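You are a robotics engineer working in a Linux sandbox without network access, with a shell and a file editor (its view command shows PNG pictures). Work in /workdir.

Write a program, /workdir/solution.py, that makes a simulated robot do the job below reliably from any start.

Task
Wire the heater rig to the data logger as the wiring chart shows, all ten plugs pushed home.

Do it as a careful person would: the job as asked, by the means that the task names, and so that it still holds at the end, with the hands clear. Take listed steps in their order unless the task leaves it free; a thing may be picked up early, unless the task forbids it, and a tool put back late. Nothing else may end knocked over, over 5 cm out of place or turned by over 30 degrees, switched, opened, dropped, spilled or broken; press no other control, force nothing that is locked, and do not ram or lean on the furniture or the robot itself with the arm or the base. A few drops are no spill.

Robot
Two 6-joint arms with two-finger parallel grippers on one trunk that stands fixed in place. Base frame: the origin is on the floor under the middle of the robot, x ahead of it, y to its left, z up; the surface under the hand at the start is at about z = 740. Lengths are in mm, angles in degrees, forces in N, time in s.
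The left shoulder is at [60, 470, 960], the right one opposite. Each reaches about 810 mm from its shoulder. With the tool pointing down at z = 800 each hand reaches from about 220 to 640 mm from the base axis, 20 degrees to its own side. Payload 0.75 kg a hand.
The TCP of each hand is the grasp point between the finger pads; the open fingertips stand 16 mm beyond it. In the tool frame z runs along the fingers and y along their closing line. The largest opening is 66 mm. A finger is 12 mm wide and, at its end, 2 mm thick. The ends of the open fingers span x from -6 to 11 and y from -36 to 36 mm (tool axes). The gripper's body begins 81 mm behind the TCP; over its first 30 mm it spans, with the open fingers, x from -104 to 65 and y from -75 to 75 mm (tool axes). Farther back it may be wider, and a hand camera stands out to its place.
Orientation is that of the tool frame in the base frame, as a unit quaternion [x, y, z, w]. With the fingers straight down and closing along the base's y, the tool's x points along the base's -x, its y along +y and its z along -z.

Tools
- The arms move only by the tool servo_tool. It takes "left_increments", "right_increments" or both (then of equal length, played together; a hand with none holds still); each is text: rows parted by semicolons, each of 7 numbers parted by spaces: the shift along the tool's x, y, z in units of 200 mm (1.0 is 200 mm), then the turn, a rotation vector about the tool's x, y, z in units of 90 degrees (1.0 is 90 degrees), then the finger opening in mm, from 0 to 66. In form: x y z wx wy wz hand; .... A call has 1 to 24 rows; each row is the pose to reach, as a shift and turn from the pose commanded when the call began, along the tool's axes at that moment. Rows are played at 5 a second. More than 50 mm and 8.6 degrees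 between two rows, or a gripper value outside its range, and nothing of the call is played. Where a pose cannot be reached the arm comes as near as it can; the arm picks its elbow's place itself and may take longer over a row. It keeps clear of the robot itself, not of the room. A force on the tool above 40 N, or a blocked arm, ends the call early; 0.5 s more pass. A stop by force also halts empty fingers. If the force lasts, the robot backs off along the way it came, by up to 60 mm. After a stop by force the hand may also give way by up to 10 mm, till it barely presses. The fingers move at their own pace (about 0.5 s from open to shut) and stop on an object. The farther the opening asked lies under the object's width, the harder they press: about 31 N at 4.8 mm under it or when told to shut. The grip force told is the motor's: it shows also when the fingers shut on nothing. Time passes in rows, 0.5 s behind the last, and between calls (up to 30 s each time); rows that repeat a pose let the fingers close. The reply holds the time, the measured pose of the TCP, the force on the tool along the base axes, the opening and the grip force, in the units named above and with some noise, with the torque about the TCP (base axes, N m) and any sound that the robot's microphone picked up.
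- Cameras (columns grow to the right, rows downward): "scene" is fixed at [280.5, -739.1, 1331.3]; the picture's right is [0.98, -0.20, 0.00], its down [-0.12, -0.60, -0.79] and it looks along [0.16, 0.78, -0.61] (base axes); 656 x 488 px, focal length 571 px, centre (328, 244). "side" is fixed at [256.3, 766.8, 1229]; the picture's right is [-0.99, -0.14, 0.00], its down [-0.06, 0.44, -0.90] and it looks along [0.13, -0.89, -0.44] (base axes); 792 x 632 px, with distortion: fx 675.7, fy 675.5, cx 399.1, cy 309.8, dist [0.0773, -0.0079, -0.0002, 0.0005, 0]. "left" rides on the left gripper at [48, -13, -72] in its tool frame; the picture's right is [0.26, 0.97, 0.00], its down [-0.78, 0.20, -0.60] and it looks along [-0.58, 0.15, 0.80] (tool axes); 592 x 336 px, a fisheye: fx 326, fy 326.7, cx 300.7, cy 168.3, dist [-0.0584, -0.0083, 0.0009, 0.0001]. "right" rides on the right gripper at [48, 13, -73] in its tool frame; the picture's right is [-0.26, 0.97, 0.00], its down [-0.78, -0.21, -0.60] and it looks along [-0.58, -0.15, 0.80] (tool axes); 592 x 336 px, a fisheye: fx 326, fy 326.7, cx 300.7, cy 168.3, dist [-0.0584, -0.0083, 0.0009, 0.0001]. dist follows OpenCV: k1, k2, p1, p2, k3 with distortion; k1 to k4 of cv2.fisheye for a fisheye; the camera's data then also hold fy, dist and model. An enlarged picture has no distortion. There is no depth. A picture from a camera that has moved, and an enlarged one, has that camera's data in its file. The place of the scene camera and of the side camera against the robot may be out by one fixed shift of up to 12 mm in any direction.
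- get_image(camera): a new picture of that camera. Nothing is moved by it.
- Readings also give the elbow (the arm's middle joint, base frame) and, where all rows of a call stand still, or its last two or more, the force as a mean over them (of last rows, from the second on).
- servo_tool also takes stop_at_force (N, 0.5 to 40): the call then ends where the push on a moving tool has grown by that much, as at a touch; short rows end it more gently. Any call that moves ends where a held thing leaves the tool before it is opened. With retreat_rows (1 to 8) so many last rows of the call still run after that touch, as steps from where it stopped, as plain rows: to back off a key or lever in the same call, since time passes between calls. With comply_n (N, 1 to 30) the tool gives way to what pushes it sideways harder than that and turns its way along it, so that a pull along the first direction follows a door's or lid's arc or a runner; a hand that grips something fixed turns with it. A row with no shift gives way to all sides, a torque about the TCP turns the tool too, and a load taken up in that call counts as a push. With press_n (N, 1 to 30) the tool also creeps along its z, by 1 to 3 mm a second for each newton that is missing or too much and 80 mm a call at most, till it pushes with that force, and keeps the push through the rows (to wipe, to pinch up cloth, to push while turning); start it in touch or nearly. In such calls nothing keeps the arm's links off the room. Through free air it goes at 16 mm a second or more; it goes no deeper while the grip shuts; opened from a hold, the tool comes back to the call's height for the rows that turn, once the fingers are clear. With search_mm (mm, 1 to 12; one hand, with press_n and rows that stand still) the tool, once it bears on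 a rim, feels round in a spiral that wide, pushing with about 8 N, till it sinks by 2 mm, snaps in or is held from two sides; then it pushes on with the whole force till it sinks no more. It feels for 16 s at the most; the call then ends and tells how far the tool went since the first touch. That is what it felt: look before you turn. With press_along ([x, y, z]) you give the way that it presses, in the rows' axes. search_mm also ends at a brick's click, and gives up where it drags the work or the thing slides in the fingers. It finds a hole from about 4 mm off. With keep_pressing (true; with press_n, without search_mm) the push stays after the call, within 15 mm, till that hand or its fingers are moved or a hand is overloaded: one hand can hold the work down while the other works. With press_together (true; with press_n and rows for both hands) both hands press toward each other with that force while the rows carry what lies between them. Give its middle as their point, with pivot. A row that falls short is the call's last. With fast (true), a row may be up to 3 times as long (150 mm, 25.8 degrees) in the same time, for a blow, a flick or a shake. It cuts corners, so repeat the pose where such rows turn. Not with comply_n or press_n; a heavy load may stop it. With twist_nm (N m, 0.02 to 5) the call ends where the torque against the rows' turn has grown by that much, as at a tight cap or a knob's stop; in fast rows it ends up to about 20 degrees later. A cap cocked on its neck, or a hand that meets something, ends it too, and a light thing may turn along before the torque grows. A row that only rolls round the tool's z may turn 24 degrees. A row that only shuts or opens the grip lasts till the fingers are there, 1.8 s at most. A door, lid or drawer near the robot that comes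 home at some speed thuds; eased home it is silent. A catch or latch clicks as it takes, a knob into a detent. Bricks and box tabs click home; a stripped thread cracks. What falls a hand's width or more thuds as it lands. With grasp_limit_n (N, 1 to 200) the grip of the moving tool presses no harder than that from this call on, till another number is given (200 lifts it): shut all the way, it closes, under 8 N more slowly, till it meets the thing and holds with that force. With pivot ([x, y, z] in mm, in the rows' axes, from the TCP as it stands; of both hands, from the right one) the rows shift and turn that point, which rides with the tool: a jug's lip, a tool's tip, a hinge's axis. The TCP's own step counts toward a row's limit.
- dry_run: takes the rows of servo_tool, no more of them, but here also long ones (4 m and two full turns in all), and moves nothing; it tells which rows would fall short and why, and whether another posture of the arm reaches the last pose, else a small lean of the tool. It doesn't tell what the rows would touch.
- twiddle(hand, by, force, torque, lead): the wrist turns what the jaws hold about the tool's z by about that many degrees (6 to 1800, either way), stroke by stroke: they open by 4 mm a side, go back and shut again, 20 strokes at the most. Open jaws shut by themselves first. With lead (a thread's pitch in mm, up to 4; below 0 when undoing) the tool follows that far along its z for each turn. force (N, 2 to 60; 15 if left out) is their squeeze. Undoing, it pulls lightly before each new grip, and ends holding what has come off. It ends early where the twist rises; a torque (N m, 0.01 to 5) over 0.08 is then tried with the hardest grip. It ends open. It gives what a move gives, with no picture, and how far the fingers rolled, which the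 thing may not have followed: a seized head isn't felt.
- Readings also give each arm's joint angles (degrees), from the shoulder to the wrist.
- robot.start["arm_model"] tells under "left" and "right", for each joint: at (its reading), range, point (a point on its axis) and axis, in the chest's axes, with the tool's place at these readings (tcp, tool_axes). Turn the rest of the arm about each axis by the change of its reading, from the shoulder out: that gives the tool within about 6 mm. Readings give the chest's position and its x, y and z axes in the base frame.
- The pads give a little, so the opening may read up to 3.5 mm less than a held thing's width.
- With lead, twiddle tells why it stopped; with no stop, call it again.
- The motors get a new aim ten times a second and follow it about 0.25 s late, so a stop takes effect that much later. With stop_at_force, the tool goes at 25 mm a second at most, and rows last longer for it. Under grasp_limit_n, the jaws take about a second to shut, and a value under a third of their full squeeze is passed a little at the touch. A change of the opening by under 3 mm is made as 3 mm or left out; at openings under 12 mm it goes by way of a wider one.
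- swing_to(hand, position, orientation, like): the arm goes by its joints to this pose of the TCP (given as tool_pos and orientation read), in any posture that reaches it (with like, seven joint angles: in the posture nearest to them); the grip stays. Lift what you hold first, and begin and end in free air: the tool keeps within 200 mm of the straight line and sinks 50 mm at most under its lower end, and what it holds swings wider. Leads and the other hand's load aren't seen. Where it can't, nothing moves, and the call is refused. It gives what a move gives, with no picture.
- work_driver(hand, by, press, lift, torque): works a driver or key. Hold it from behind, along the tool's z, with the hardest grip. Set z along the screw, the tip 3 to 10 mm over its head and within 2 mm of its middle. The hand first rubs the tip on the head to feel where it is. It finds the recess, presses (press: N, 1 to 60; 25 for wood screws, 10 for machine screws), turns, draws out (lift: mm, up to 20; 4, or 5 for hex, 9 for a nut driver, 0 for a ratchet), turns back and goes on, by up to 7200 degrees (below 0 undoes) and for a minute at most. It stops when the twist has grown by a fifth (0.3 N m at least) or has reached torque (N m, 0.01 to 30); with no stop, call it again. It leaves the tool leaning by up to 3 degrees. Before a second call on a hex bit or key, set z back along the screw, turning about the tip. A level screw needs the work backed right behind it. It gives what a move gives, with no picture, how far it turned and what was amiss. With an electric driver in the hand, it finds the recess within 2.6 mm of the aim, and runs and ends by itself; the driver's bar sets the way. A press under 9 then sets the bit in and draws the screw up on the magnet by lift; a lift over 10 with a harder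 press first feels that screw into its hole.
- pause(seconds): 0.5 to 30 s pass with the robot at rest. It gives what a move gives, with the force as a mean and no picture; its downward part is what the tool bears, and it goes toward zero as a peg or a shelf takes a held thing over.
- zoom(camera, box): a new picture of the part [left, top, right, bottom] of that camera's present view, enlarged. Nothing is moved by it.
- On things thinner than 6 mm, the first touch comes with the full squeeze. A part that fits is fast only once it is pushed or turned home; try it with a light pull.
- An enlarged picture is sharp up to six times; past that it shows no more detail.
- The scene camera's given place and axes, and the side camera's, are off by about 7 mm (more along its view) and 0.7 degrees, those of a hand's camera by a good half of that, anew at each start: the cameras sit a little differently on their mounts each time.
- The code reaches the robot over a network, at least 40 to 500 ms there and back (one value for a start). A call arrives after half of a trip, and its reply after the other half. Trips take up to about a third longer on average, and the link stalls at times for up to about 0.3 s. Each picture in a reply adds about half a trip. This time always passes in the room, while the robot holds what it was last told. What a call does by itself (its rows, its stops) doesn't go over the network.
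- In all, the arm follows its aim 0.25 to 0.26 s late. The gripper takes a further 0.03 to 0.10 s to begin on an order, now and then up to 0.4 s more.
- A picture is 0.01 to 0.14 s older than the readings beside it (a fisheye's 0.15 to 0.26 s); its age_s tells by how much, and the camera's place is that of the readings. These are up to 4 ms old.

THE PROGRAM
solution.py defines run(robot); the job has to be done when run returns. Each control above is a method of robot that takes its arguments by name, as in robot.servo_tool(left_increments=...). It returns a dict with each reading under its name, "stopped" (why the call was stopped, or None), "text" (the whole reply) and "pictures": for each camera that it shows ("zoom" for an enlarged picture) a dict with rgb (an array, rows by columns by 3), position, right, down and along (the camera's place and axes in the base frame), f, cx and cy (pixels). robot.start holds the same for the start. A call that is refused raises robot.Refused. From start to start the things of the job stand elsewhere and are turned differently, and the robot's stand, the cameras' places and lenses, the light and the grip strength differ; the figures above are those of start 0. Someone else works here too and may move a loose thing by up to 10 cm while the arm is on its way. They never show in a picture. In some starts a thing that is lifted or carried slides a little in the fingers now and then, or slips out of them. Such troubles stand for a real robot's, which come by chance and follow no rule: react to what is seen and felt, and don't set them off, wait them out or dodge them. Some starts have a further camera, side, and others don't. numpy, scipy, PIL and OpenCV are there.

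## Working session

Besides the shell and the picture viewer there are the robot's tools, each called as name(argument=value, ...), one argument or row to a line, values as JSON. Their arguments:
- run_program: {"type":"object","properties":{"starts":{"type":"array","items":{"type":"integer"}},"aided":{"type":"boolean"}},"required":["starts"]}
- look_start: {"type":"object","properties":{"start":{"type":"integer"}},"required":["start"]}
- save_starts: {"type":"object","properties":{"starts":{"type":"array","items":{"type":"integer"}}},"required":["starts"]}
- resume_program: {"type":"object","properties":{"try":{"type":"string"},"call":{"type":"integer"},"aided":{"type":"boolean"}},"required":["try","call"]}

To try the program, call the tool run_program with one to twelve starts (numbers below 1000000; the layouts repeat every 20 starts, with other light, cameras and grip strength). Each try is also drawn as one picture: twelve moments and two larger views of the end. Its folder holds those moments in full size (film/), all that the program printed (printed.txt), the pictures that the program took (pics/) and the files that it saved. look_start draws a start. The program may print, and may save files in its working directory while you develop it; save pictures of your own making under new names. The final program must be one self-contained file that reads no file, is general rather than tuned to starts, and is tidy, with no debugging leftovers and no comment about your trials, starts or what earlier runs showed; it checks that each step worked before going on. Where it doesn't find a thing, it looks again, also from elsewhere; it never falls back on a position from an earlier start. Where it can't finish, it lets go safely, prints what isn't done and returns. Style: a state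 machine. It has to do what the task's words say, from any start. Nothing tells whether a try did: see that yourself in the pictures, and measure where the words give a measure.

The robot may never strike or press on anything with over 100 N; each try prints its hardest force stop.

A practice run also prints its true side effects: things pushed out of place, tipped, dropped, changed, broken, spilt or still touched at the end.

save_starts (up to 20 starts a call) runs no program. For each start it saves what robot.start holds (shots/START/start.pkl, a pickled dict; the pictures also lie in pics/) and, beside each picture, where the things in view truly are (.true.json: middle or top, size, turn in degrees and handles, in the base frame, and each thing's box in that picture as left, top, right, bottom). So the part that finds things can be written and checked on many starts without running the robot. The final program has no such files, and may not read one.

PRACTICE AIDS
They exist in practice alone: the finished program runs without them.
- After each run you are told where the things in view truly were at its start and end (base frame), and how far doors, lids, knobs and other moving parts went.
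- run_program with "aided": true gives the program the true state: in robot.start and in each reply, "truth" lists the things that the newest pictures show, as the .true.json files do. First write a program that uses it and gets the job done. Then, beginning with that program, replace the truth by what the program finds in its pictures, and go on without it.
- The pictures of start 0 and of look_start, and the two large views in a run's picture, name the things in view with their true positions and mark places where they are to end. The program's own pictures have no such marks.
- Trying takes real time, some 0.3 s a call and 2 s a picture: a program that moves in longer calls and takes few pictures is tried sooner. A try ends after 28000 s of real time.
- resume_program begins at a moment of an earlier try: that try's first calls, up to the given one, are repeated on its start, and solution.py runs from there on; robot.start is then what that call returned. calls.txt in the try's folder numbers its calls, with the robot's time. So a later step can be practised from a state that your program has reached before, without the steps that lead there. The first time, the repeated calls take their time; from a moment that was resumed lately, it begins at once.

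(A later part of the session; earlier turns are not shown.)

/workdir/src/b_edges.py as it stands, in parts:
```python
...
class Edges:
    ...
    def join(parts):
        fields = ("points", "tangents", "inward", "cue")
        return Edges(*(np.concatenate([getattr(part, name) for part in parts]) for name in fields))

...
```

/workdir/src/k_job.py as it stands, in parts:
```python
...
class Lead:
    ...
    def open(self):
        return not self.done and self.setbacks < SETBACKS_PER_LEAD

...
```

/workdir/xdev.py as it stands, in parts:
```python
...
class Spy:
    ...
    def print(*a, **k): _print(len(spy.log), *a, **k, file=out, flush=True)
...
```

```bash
            move(hand, grip.above(plug, 20), 5.0)

    def take(self, hand, plug, grip):
        """Comes down over a plug and grips it."""
        move(hand, grip.above(plug, 10), 5.0)
        move(hand, grip.above(plug, 0), 4.0, in_touch=True)
        sunk = difference(grip.above(plug, 0), hand.pose)[2]
        if abs(sunk) > 1.2 and sunk > -4:
            move(hand, shift(z=sunk) @ grip.above(plug, 0), 4.0, in_touch=True)
        print('down', round(sunk, 1), difference(grip.above(plug, 0), hand.pose)[:3], hand.force)
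        set_opening(hand, 0)
        if not -3.5 - grip.by_boot < hand.gap - grip.width(plug) < 0.8 + 2 * (not grip.firm):
            raise Trouble(f"the fingers closed to {hand.gap:.1f} mm on the {plug.kind.name} plug")

    def lift(self, hand, plug, grip, busy):
        """Lifts a gripped plug; it is first drawn out from under a cable that lies across it."""
        ahead = np.arange(-grip.along + 6, plug.kind.pin_length, 2.0)
        if all(busy(apply(plug.pose, [(x, side * (plug.shape.width / 2 + 3), 3) for x in ahead])).max() > 0.6
               for side in (1, -1)):
            back = grip.along + plug.kind.pin_length + 4
            move(hand, shift(*4 * UP - back * unit(plug.pose[:3, 0] * [1, 1, 0])) @ hand.pose, 6.0)
        self.back_out(hand, 24.0, 6.0)

    def free_spot(self, hand, plug, grip, busy, roll=0):
        """A pose nearby in which to lay a plug down, rolled over if asked, in easy reach and clear of the sockets."""
        anchors = [end.hand.pose[:3, 3] if end.held else end.seat[:3, 3]
                   for end in (self.lead.ends if self.lead else []) if not end.loose]
        yaw, roll = angles(plug.pose)[0], roll * (72 if plug.shape is plug.kind else 42)
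        height = TABLE_Z - apply(frame(roll=roll), plug.shape.corners)[:, 2].min()
        spread = [(x, y, -4) for x in np.arange(-36, 12, 4) for y in np.arange(-24, 25, 4)]
        options = []
        for x, y in itertools.product(np.arange(-130, 41, 10), np.arange(-60, 101, 10) * hand.side):
            spot = Lying(plug.kind, plug.shape, frame([*plug.pose[:2, 3] + (x, y), TABLE_Z + 6.5], yaw))
            slack = min((LEAD_LENGTH - 15 - norm(spot.middle - anchor) for anchor in anchors), default=50)
            on_bench = spot.middle[0] > min(plug.middle[0], self.middle[0] - 190)
            if on_bench and (roll or np.hypot(x, y) > 25) and not any(end.overhangs(spot) for end in self.ends):
                cost = 6 * busy(apply(spot.pose, spread)).mean() + np.hypot(x, y) / 150 + max(0, -slack) / 10
                options.append((cost, spot))
        for _, spot in sorted(options, key=lambda option: option[0]):
            pose = frame([*spot.pose[:2, 3], height + 2], yaw, roll=roll)
            tools = pose @ inv(grip.held(plug)), GRIPS[0].place(spot)[0]
            if all(clearance(self.obstacles(hand), apply(tool, hand_points(36))) > 4
                   and hand.reach(tool, bend=35) is not None for tool in tools):
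                return pose
        raise Trouble(f"there is no free spot for the {plug.kind.name} plug")

    def set_down(self, hand, plug, grip, spot):
        """Lays down a plug that was taken only to be moved."""
        opening = grip.opening(plug) + 2
        tool = above_bench(spot @ inv(grip.held(plug)), opening, 0.5)
        self.go(hand, shift(z=20) @ tool, step=10.0)
        move(hand, tool, 5.0, in_touch=True)
        set_opening(hand, opening)
        self.back_out(hand, 30.0, 6.0)
        self.back_out(hand, 60.0, 20.0)
        plug.pose = spot

    def move_aside(self, plug):
        """Moves a plug of another lead from under the sockets."""
        hand = next(hand for hand in self.hands if plug in self.loose[hand])
        self.lead.setbacks += 1
        picture = self.look_down(hand, plug.middle, 270, 230)
        for seen in self.plugs_in(picture, [plug.kind]) if picture else []:
            if norm(seen.middle - plug.middle) < 20:
                plug.pose, plug.shape = seen.pose, seen.shape
                busy = clutter(picture, plug)
                grip = self.choose_grip(hand, plug, busy)
                spot = self.free_spot(hand, plug, grip, busy)
                self.approach(hand, plug, grip)
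                self.take(hand, plug, grip)
                self.lift(hand, plug, grip, busy)
                return self.set_down(hand, plug, grip, spot)

    def put_back(self, end):
        """Lays the held plug on the bench, clear of the boxes."""
        if end.entered:
            return self.let_go(end)
        pose = end.hand.pose @ end.in_hand
        spot = frame([min(pose[0, 3], end.face[0, 3] - 85), pose[1, 3], TABLE_Z + 11], angles(pose)[0])
        tool = above_bench(spot @ inv(end.in_hand), 36, 4.0)
        self.go(end.hand, shift(z=35) @ tool, end, 12.0)
        move(end.hand, tool, 6.0, in_touch=True)
        self.let_go(end)

    def let_go(self, end):
        end.plug.pose, end.in_hand = end.hand.pose @ end.in_hand, None
        set_opening(end.hand, end.plug.shape.width + 8)
        self.withdraw(end.hand)

    def back_off(self, end):
        """Draws the held plug straight back from its socket."""
        move(end.hand, shift(*-8 * end.face[:3, 0]) @ end.hand.pose, 2.0, in_touch=True)
        move(end.hand, end.tool_at(-24), 5.0)

    def look_at_held(self, end):
        return end.hand.look(apply(end.hand.pose @ end.in_hand, [0, 0, 5]), 105)

    def locate_held(self, end, picture, doubt):
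        """Measures where the plug sits in the fingers, searching more widely if it has slid."""
        tool, plug = end.hand.pose, end.plug
        if end.hand.gap < plug.shape.width - 4:
            raise Trouble(f"the plug for {end.label} is no longer in the fingers")
        expected = tool @ lined_up(end.in_hand, plug.shape)
        either_way = doubt > 1 and plug.kind is not THERMOCOUPLE
        fits = [(*shape.fit(picture, tool @ end.in_hand, (1 + doubt, 1.5, 1), hidden=picture.hidden, prior=expected,
                            spread=(doubt, 0.5, doubt, 1, 1 + 2 * doubt, 1)), shape)
                for shape in ((plug.kind, plug.kind.sideways) if either_way else (plug.shape,))]
        pose, share, shape = max(fits, key=lambda fit: fit[1] + 0.05 * (fit[2] is plug.kind))
        if either_way: print("shapes", [round(f[1], 2) for f in fits], end.hand.gap)
        if share < 0.6:
            guesses = [expected @ frame([x - 20, 0, z], pitch=pitch) @ shift(20)
                       for x in range(-14, 15, 2) for z in range(-8, 9, 2) for pitch in range(-36, 37, 6)]
            wide = best_fit(picture, shape, guesses, 6, (3, 2, 1), (3, 0.5, 3, 1, 8, 1))
            print("wide", round(share, 2), round(wide[1], 2))
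            pose, share = max((pose, share), wide, key=lambda fit: fit[1])
        if share < 0.45:
            raise Trouble(f"the plug for {end.label} is not seen in the fingers")
        slid = untwist(inv(tool @ end.in_hand) @ pose)
        if np.abs(slid).max() > 2: print("slid", slid)
        end.in_hand, plug.shape = inv(tool) @ pose, shape
        end.share = share

    def sight(self, end):
        """Measures the held plug and the face of the box in one picture."""
        picture = self.look_at_held(end)
        self.locate_held(end, picture, 0.7)
        bodies = [apply(end.hand.pose @ end.in_hand, end.plug.shape.outline)]
        bodies += [apply(other.seat, other.kind.outline) for other in self.ends if other.entered and other is not end]
        face, count = end.panel.track(picture, end.face, 3, cover(picture, bodies), (2, 3, 3, 0.5, 0.5, 0.5))
        if count > 18:
            end.face = face
        print(end.label, end.tips(), round(end.share, 2), count, end.hand.force)

    def press(self, end, force):
        """Pushes the plug along its axis with this force, and looks how far it has gone."""
        hand = end.hand
        goal = end.tool_at(min(end.tips()[0] + 2, end.kind.pin_length))
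        try:
            move(hand, goal, 2.0, hold=3, push=force * end.face[:3, 0], in_touch=True,
                 least_rows=2 if hand.strain.any() else 4)
        except Trouble as trouble:
            if "blocked" not in str(trouble):
                raise
        self.sight(end)


def rest_pose(hand):
    return hand_pose([330, 330 * hand.side, 980], 30 * hand.side, 0)


def above_bench(tool, opening, margin):
    """A tool's pose, raised if need be so that the open gripper stays so far above the bench."""
    return shift(z=max(0.0, TABLE_Z + margin - apply(tool, hand_points(opening))[:, 2].min())) @ tool


def nearby(pose, reach):
    """Poses shifted by up to so many millimetres from this one."""
    steps = np.arange(-reach, reach + 1, 2)
    return [pose @ shift(x, y) for x in steps for y in steps]


def matched(before, after):
    """Pairs the plugs of two looks so that they have moved as little as possible."""
    distances = np.array([[norm((old.middle - new.middle)[:2]) for new in after] for old in before])
    return [(before[i], after[j]) for i, j in zip(*linear_sum_assignment(np.sqrt(distances + 3)))]


def run(robot):
    Job(robot).run()
E
python - <<'E'
s=open('/workdir/src/j_bench.py').read()
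s=s.replace('''    def footprints(self, plug):''','''    def above(self, plug, height):
        """The tool's pose so far back on its way down."""
        tool = self.place(plug)[0]
        return shift(*height * unit(UP + unit(UP - tool[:3, 1] * tool[2, 1]))) @ tool

    def footprints(self, plug):''')
s=s.replace('''    def cost(self, plug, busy):''','''    def can_roll(self, plug, way):
        """Whether the hand can roll the plug far enough this way, with this grip, that it falls on its next side."""
        if plug.shape is plug.kind:
            return self.by_boot and self.lean * way <= -24
        return not self.firm and not self.by_boot and self.lean == 0

    def resembles(self, other):
        """How much it counts against this grip that the other one has failed."""
        return 0.7 * self.firm + 1.5 * ((self.along, self.height) == (other.along, other.height))

    def cost(self, plug, busy):''')
s=s.replace("itertools.product((21, 16, 26, 11), (25, 18, 11), both_ways(0, 6, 11, 16),","itertools.product((21, 16, 26, 11), (25, 18, 11), both_ways(0, 6, 11, 16),")
s=s.replace("    return sorted({sign * value for value in values for sign in (1, -1)})","    return sorted({sign * value for value in values for sign in (1, -1)}, key=abs)")
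open('/workdir/src/j_bench.py','w').write(s)
s=open('/workdir/xdev.py').read()
s=s.replace("round(float(p.share), 2)","round(float(p.rating), 2)").replace("push reseat inspect recover finish","push check regrip inspect recover give_up finish")
s=s.replace("    try: MAIN(job)\n","    try: MAIN(job)\n    except Exception:\n        import traceback; print(traceback.format_exc()); _print('CRASH')\n")
s=s.replace("'clock', 'left joints'","'clock', 'heard: click', 'left joints'")
open('/workdir/xdev.py','w').write(s)
E
cat src/*.py xdev.py > solution.py; python -c "
exec(open('solution.py').read()); print(vars(GRIPS[0]))"; python -m pyflakes solution.py 2>&1 | head
```

```text
{'along': 21, 'tilt': 25, 'lean': 0, 'margin': 5.5, 'height': 1.4, 'firm': True, 'by_boot': False}
python3.13: No module named pyflakes
```

run_program(
  starts=[40,42,46],
)

```text
start 40: the program ran to its end; ended at 1151 s after 893 calls; force stops 1, the hardest at 40 N; side effects: none; picture: runs/013_start40/film.png
truly, at the start (base frame, mm): thermocouple lead middle [314.0, -8.0, 742.0]; thermocouple plug middle [312.0, 242.0, 746.0], turned 0.0 degrees; thermocouple plug middle [315.0, -257.0, 746.0], turned -180.0 degrees; thermocouple lead middle [350.0, -82.0, 742.0]; thermocouple plug middle [358.0, 167.0, 746.0], turned 1.0 degrees; thermocouple plug middle [330.0, -330.0, 746.0], turned 175.0 degrees; thermocouple lead middle [395.0, 32.0, 742.0]; thermocouple plug middle [375.0, 280.0, 746.0], turned 4.0 degrees; thermocouple plug middle [412.0, -217.0, 746.0], turned -176.0 degrees; heater lead middle [438.0, -86.0, 743.0]; heater plug middle [491.0, 147.0, 746.0], turned -10.0 degrees; heater plug middle [425.0, -328.0, 746.0], turned 173.0 degrees; fan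 lead middle [459.0, 65.0, 742.0]; fan plug middle [450.0, 315.0, 746.0], turned 2.0 degrees; fan plug middle [471.0, -184.0, 746.0], turned -178.0 degrees
truly, at the end (base frame, mm): thermocouple lead middle [395.0, 18.0, 756.0]; thermocouple plug middle [522.0, 120.0, 776.0], turned -89.0 degrees; thermocouple plug middle [522.0, -80.0, 776.0], turned -89.0 degrees; thermocouple lead middle [420.0, 43.0, 757.0]; thermocouple plug middle [522.0, 210.0, 776.0], turned -90.0 degrees; thermocouple plug middle [522.0, -125.0, 776.0], turned -90.0 degrees; thermocouple lead middle [422.0, -6.0, 756.0]; thermocouple plug middle [522.0, 165.0, 776.0], turned -90.0 degrees; thermocouple plug middle [522.0, -170.0, 776.0], turned -90.0 degrees; heater lead middle [453.0, -81.0, 763.0]; heater plug middle [520.0, 75.0, 775.0], turned -89.0 degrees; heater plug middle [520.0, -259.0, 776.0], turned -92.0 degrees; fan lead middle [410.0, -73.0, 753.0]; fan plug middle [523.0, 30.0, 776.0], turned -90.0 degrees; fan plug middle [523.0, -215.0, 776.0], turned -90.0 degrees; antistatic foam pad middle [370.0, -720.0, 810.0]
home 7 setbacks 41 real s 1229

start 42: the program ran to its end; ended at 1758 s after 1378 calls; force stops 2, the hardest at 40 N; side effects: none; picture: runs/013_start42/film.png
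truly, at the start (base frame, mm): thermocouple lead middle [377.0, 117.0, 742.0]; thermocouple plug middle [430.0, 361.0, 746.0], turned -12.0 degrees; thermocouple plug middle [323.0, -127.0, 746.0], turned 168.0 degrees; thermocouple lead middle [379.0, -90.0, 743.0]; thermocouple plug middle [404.0, 157.0, 747.0], turned -14.0 degrees; thermocouple plug middle [383.0, -339.0, 746.0], turned -179.0 degrees; thermocouple lead middle [388.0, 30.0, 743.0]; thermocouple plug middle [361.0, 276.0, 746.0], turned 1.0 degrees; thermocouple plug middle [402.0, -217.0, 746.0], turned -178.0 degrees; heater lead middle [481.0, -174.0, 743.0]; heater plug middle [528.0, 68.0, 746.0], turned -11.0 degrees; heater plug middle [450.0, -419.0, 746.0], turned 173.0 degrees; fan lead middle [496.0, 28.0, 742.0]; fan plug middle [482.0, 278.0, 746.0], turned 3.0 degrees; fan plug middle [513.0, -221.0, 746.0], turned -177.0 degrees
truly, at the end (base frame, mm): thermocouple lead middle [377.0, 117.0, 742.0]; thermocouple plug middle [430.0, 361.0, 746.0], turned -12.0 degrees; thermocouple plug middle [323.0, -127.0, 746.0], turned 168.0 degrees; thermocouple lead middle [425.0, 40.0, 756.0]; thermocouple plug middle [522.0, 210.0, 776.0], turned -89.0 degrees; thermocouple plug middle [522.0, -125.0, 776.0], turned -89.0 degrees; thermocouple lead middle [411.0, 40.0, 748.0]; thermocouple plug middle [439.0, 233.0, 748.0], turned -83.0 degrees; thermocouple plug middle [385.0, -86.0, 752.0], turned -75.0 degrees; heater lead middle [433.0, -106.0, 761.0]; heater plug middle [520.0, 76.0, 776.0], turned -91.0 degrees; heater plug middle [520.0, -260.0, 775.0], turned -90.0 degrees; fan lead middle [433.0, -54.0, 755.0]; fan plug middle [522.0, 30.0, 776.0], turned -91.0 degrees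; fan plug middle [523.0, -215.0, 776.0], turned -91.0 degrees; antistatic foam pad middle [370.0, -720.0, 810.0]
home 6 setbacks 23 real s 3160

start 46: the program ran to its end; ended at 1325 s after 866 calls; force stops 0; side effects: none; picture: runs/013_start46/film.png
truly, at the start (base frame, mm): thermocouple lead middle [349.0, -32.0, 742.0]; thermocouple plug middle [364.0, 217.0, 746.0], turned -3.0 degrees; thermocouple plug middle [334.0, -281.0, 746.0], turned 177.0 degrees; thermocouple lead middle [475.0, -197.0, 743.0]; thermocouple plug middle [518.0, 47.0, 747.0], turned -16.0 degrees; thermocouple plug middle [452.0, -446.0, 746.0], turned 175.0 degrees; thermocouple lead middle [432.0, 27.0, 743.0]; thermocouple plug middle [472.0, 270.0, 746.0], turned -8.0 degrees; thermocouple plug middle [404.0, -217.0, 746.0], turned 178.0 degrees; heater lead middle [414.0, -113.0, 744.0]; heater plug middle [428.0, 132.0, 746.0], turned -13.0 degrees; heater plug middle [413.0, -361.0, 746.0], turned 179.0 degrees; fan lead middle [494.0, -109.0, 742.0]; fan plug middle [492.0, 141.0, 746.0], turned 0.0 degrees; fan plug middle [494.0, -358.0, 746.0], turned -180.0 degrees
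truly, at the end (base frame, mm): thermocouple lead middle [421.0, -8.0, 756.0]; thermocouple plug middle [522.0, 160.0, 776.0], turned -89.0 degrees; thermocouple plug middle [522.0, -175.0, 776.0], turned -91.0 degrees; thermocouple lead middle [428.0, -62.0, 755.0]; thermocouple plug middle [522.0, 70.0, 776.0], turned -91.0 degrees; thermocouple plug middle [522.0, -130.0, 776.0], turned -90.0 degrees; thermocouple lead middle [459.0, -57.0, 765.0]; thermocouple plug middle [522.0, 114.0, 776.0], turned -88.0 degrees; thermocouple plug middle [522.0, -220.0, 776.0], turned -90.0 degrees; heater lead middle [436.0, -152.0, 753.0]; heater plug middle [521.0, 24.0, 776.0], turned -89.0 degrees; heater plug middle [521.0, -310.0, 776.0], turned -91.0 degrees; fan lead middle [440.0, -156.0, 754.0]; fan plug middle [523.0, -20.0, 776.0], turned -90.0 degrees; fan plug middle [523.0, -265.0, 776.0], turned -90.0 degrees
home 8 setbacks 41 real s 1561
```

```bash
cd /workdir
cat > tr.py <<'E'
"""short view of a trace: tr.py RUN [from to]"""
import sys,re
L=open(sys.argv[1]+'/trace.txt').read().split('\n')
if len(sys.argv)>2:
    a,b=int(sys.argv[2]),int(sys.argv[3])
    for l in L:
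        m=re.match(r'(\d+) ',l)
        if m and a<=int(m[1])<=b and '== ' not in l: print(re.sub(r'\s+',' ',l).replace('np.float64','')[:170])
else:
    out=[]
    for l in L:
        if re.match(r'\d+ (\w+: |connecting|not conn|all ten)',l) and 'pushed' not in l or 'Trace' in l or 'Error' in l or 'stopped' in l and '!' not in l: out.append(re.sub(r'\s+',' ',l)[:110])
        elif 'pushed' in l: out.append(re.sub(r'pushed with |snapped home|,','',l).strip())
    print(' | '.join(out))
E
for s in 40 42 46; do echo "== $s"; python tr.py runs/013_start$s | cut -c1-2600; done
```

```text
== 40
46 connecting FAN to TACHO | 99 TACHO: 21 N | 120 FAN: 21 N | 130 connecting HEATER to 24 V | 172 HEATER: 21 N | 216 24 V: 29 N | 226 connecting FIN to CH 3 | 294 CH 3: 25 N | 315 FIN: 21 N | 325 connecting BASE to CH 2 | 412 BASE: 25 N | 444 CH 2: 21 N | 454 connecting AIR to CH 1 | 498 CH 1: 21 N | 521 AIR: 25 N | 567 CH 2: 33 N no snap heard | 591 CH 2: 33 N no snap heard | 615 CH 2: 33 N no snap heard | 639 CH 2: 33 N no snap heard | 662 push: stopped in row 5 (right hand): the force on the tool passed its limit at 40 N (the readings are from | 689 CH 2: 33 N no snap heard | 695 choose: no whole lead was found | 700 choose: no whole lead was found | 705 choose: no whole lead was found | 710 choose: no whole lead was found | 715 choose: no whole lead was found | 720 choose: no whole lead was found | 725 choose: no whole lead was found | 730 choose: no whole lead was found | 735 choose: no whole lead was found | 740 choose: no whole lead was found | 745 choose: no whole lead was found | 750 choose: no whole lead was found | 755 choose: no whole lead was found | 760 choose: no whole lead was found | 765 choose: no whole lead was found | 770 choose: no whole lead was found | 775 choose: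 no whole lead was found | 780 choose: no whole lead was found | 785 choose: no whole lead was found | 790 choose: no whole lead was found | 795 choose: no whole lead was found | 800 choose: no whole lead was found | 805 choose: no whole lead was found | 810 choose: no whole lead was found | 815 choose: no whole lead was found | 820 choose: no whole lead was found | 825 choose: no whole lead was found | 830 choose: no whole lead was found | 835 choose: no whole lead was found | 840 choose: no whole lead was found | 845 choose: no whole lead was found | 850 choose: no whole lead was found | 855 choose: no whole lead was found | 860 choose: no whole lead was found | 865 choose: no whole lead was found | 870 choose: no whole lead was found | 875 choose: no whole lead was found | 880 choose: no whole lead was found | 885 choose: no whole lead was found | 890 choose: no whole lead was found | 891 not connected: BASE to CH 2, CH 3 to FIN, CH 1 to AIR
== 42
42 connecting BASE to CH 2 | 90 BASE: 29 N | 123 CH 2: 29 N | 164 connecting HEATER to 24 V | 274 insert: the plug did not enter HEATER | 293 HEATER: 21 N | 316 24 V: 25 N | 326 connecting FAN to TACHO | 334 fetch: the fingers closed to 0.0 mm on the blue plug | 348 fetch: the fingers closed to 0.0 mm on the blue plug | 446 insert: the plug did not enter TACHO | 485 TACHO: 16 N | 539 FAN: 21 N | 549 connecting FIN to CH 3 | 643 insert: the plug did not enter CH 3 | 694 insert: the plug for CH 3 is not seen in the fingers | 778 insert: the plug did not enter CH 3 | 849 insert: the plug did not enter CH 3 | 930 insert: the plug did not enter CH 3 | 1001 insert: the plug did not enter CH 3 | 1086 insert: the plug did not enter CH 3 | 1157 insert: the plug did not enter CH 3 | 1178 connecting AIR to CH 1 | 1203 pair: stopped in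 row 6 (right hand): the force on the tool passed its limit at 40 N (the readings are fro | 1211 pair: stopped in row 6 (right hand): the force on the tool passed its limit at 40 N (the readings are fro | 1252 insert: the plug for CH 1 is not seen in the fingers | 1257 insert: the plug for CH 1 is not seen in the fingers | 1274 fetch: the yellow plug lies where the fingers cannot get at it | 1286 fetch: the yellow plug lies where the fingers cannot get at it | 1302 fetch: the yellow plug lies where the fingers cannot get at it | 1314 fetch: the yellow plug lies where the fingers cannot get at it | 1326 fetch: the yellow plug lies where the fingers cannot get at it | 1338 fetch: the yellow plug lies where the fingers cannot get at it | 1350 fetch: the yellow plug lies where the fingers cannot get at it | 1376 not connected: CH 3 to FIN, CH 1 to AIR
== 46
16 calibrate: the left hand cannot reach [407. 56. 869.] | 62 connecting AIR to CH 1 | 75 fetch: the fingers closed to 0.0 mm on the yellow plug | 94 fetch: the fingers closed to 0.0 mm on the yellow plug | 109 fetch: the fingers closed to 0.0 mm on the yellow plug | 124 fetch: the fingers closed to 0.0 mm on the yellow plug | 140 fetch: the left hand cannot reach [404. 62. 760.] | 143 recover: the left hand cannot reach [335. 64. 863.] | 145 recover: the left hand cannot reach [321. 64. 891.] | 189 insert: the plug for AIR is not seen in the fingers | 198 insert: the plug for AIR is not seen in the fingers | 239 AIR: 29 N | 260 CH 1: 21 N | 270 connecting FAN to TACHO | 315 FAN: 25 N | 338 TACHO: 25 N | 348 connecting FIN to CH 3 | 414 CH 3: 21 N | 437 FIN: 25 N | 447 connecting HEATER to 24 V | 455 fetch: the left hand cannot reach [414. 60. 765.] | 482 fetch: the red plug is not where it was | 529 HEATER: 25 N | 572 24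 V: 21 N | 582 connecting BASE to CH 2 | 622 CH 2: 21 N | 643 BASE: 21 N | 689 CH 2: 33 N no snap heard | 714 CH 2: 33 N no snap heard | 723 choose: no whole lead was found | 728 choose: no whole lead was found | 733 choose: no whole lead was found | 738 choose: no whole lead was found | 743 choose: no whole lead was found | 748 choose: no whole lead was found | 753 choose: no whole lead was found | 758 choose: no whole lead was found | 763 choose: no whole lead was found | 768 choose: no whole lead was found | 773 choose: no whole lead was found | 778 choose: no whole lead was found | 783 choose: no whole lead was found | 788 choose: no whole lead was found | 793 choose: no whole lead was found | 798 choose: no whole lead was found | 803 choose: no whole lead was found | 808 choose: no whole lead was found | 813 choose: no whole lead was found | 818 choose: no whole lead was found | 823 choose: no whole lead was found | 828 choose: no whole lead was found | 833 choose: no whole lead was found | 838 choose: no whole lead was found | 843 choose: no whole lead was found | 848 choose: no whole lead was found | 853 choose: no whole lead was found | 858 choose: no whole lead was found | 863 choose: no whole lead was found | 864 not connected: CH 3 to FIN, AIR to CH 1
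```

```bash
cd /workdir && ls && wc -l src/*.py
```

```text
dev.py
mont.py
pics
replay.py
runs
shots
solution.py
src
start0
t.py
t2.py
t20.py
t21.py
t22.py
t23.py
t24.py
t3.py
tr.py
v
x1.py
x2.py
x3.py
x4.py
x5.py
x6.py
xdev.py
xlib.py
  144 src/a_geom.py
  132 src/b_edges.py
   83 src/c_plug.py
  123 src/d_face.py
   52 src/e_kin.py
   33 src/f_fingers.py
  148 src/g_find.py
  146 src/h_hand.py
   78 src/i_calib.py
  159 src/j_bench.py
  785 src/k_job.py
 1883 total
```

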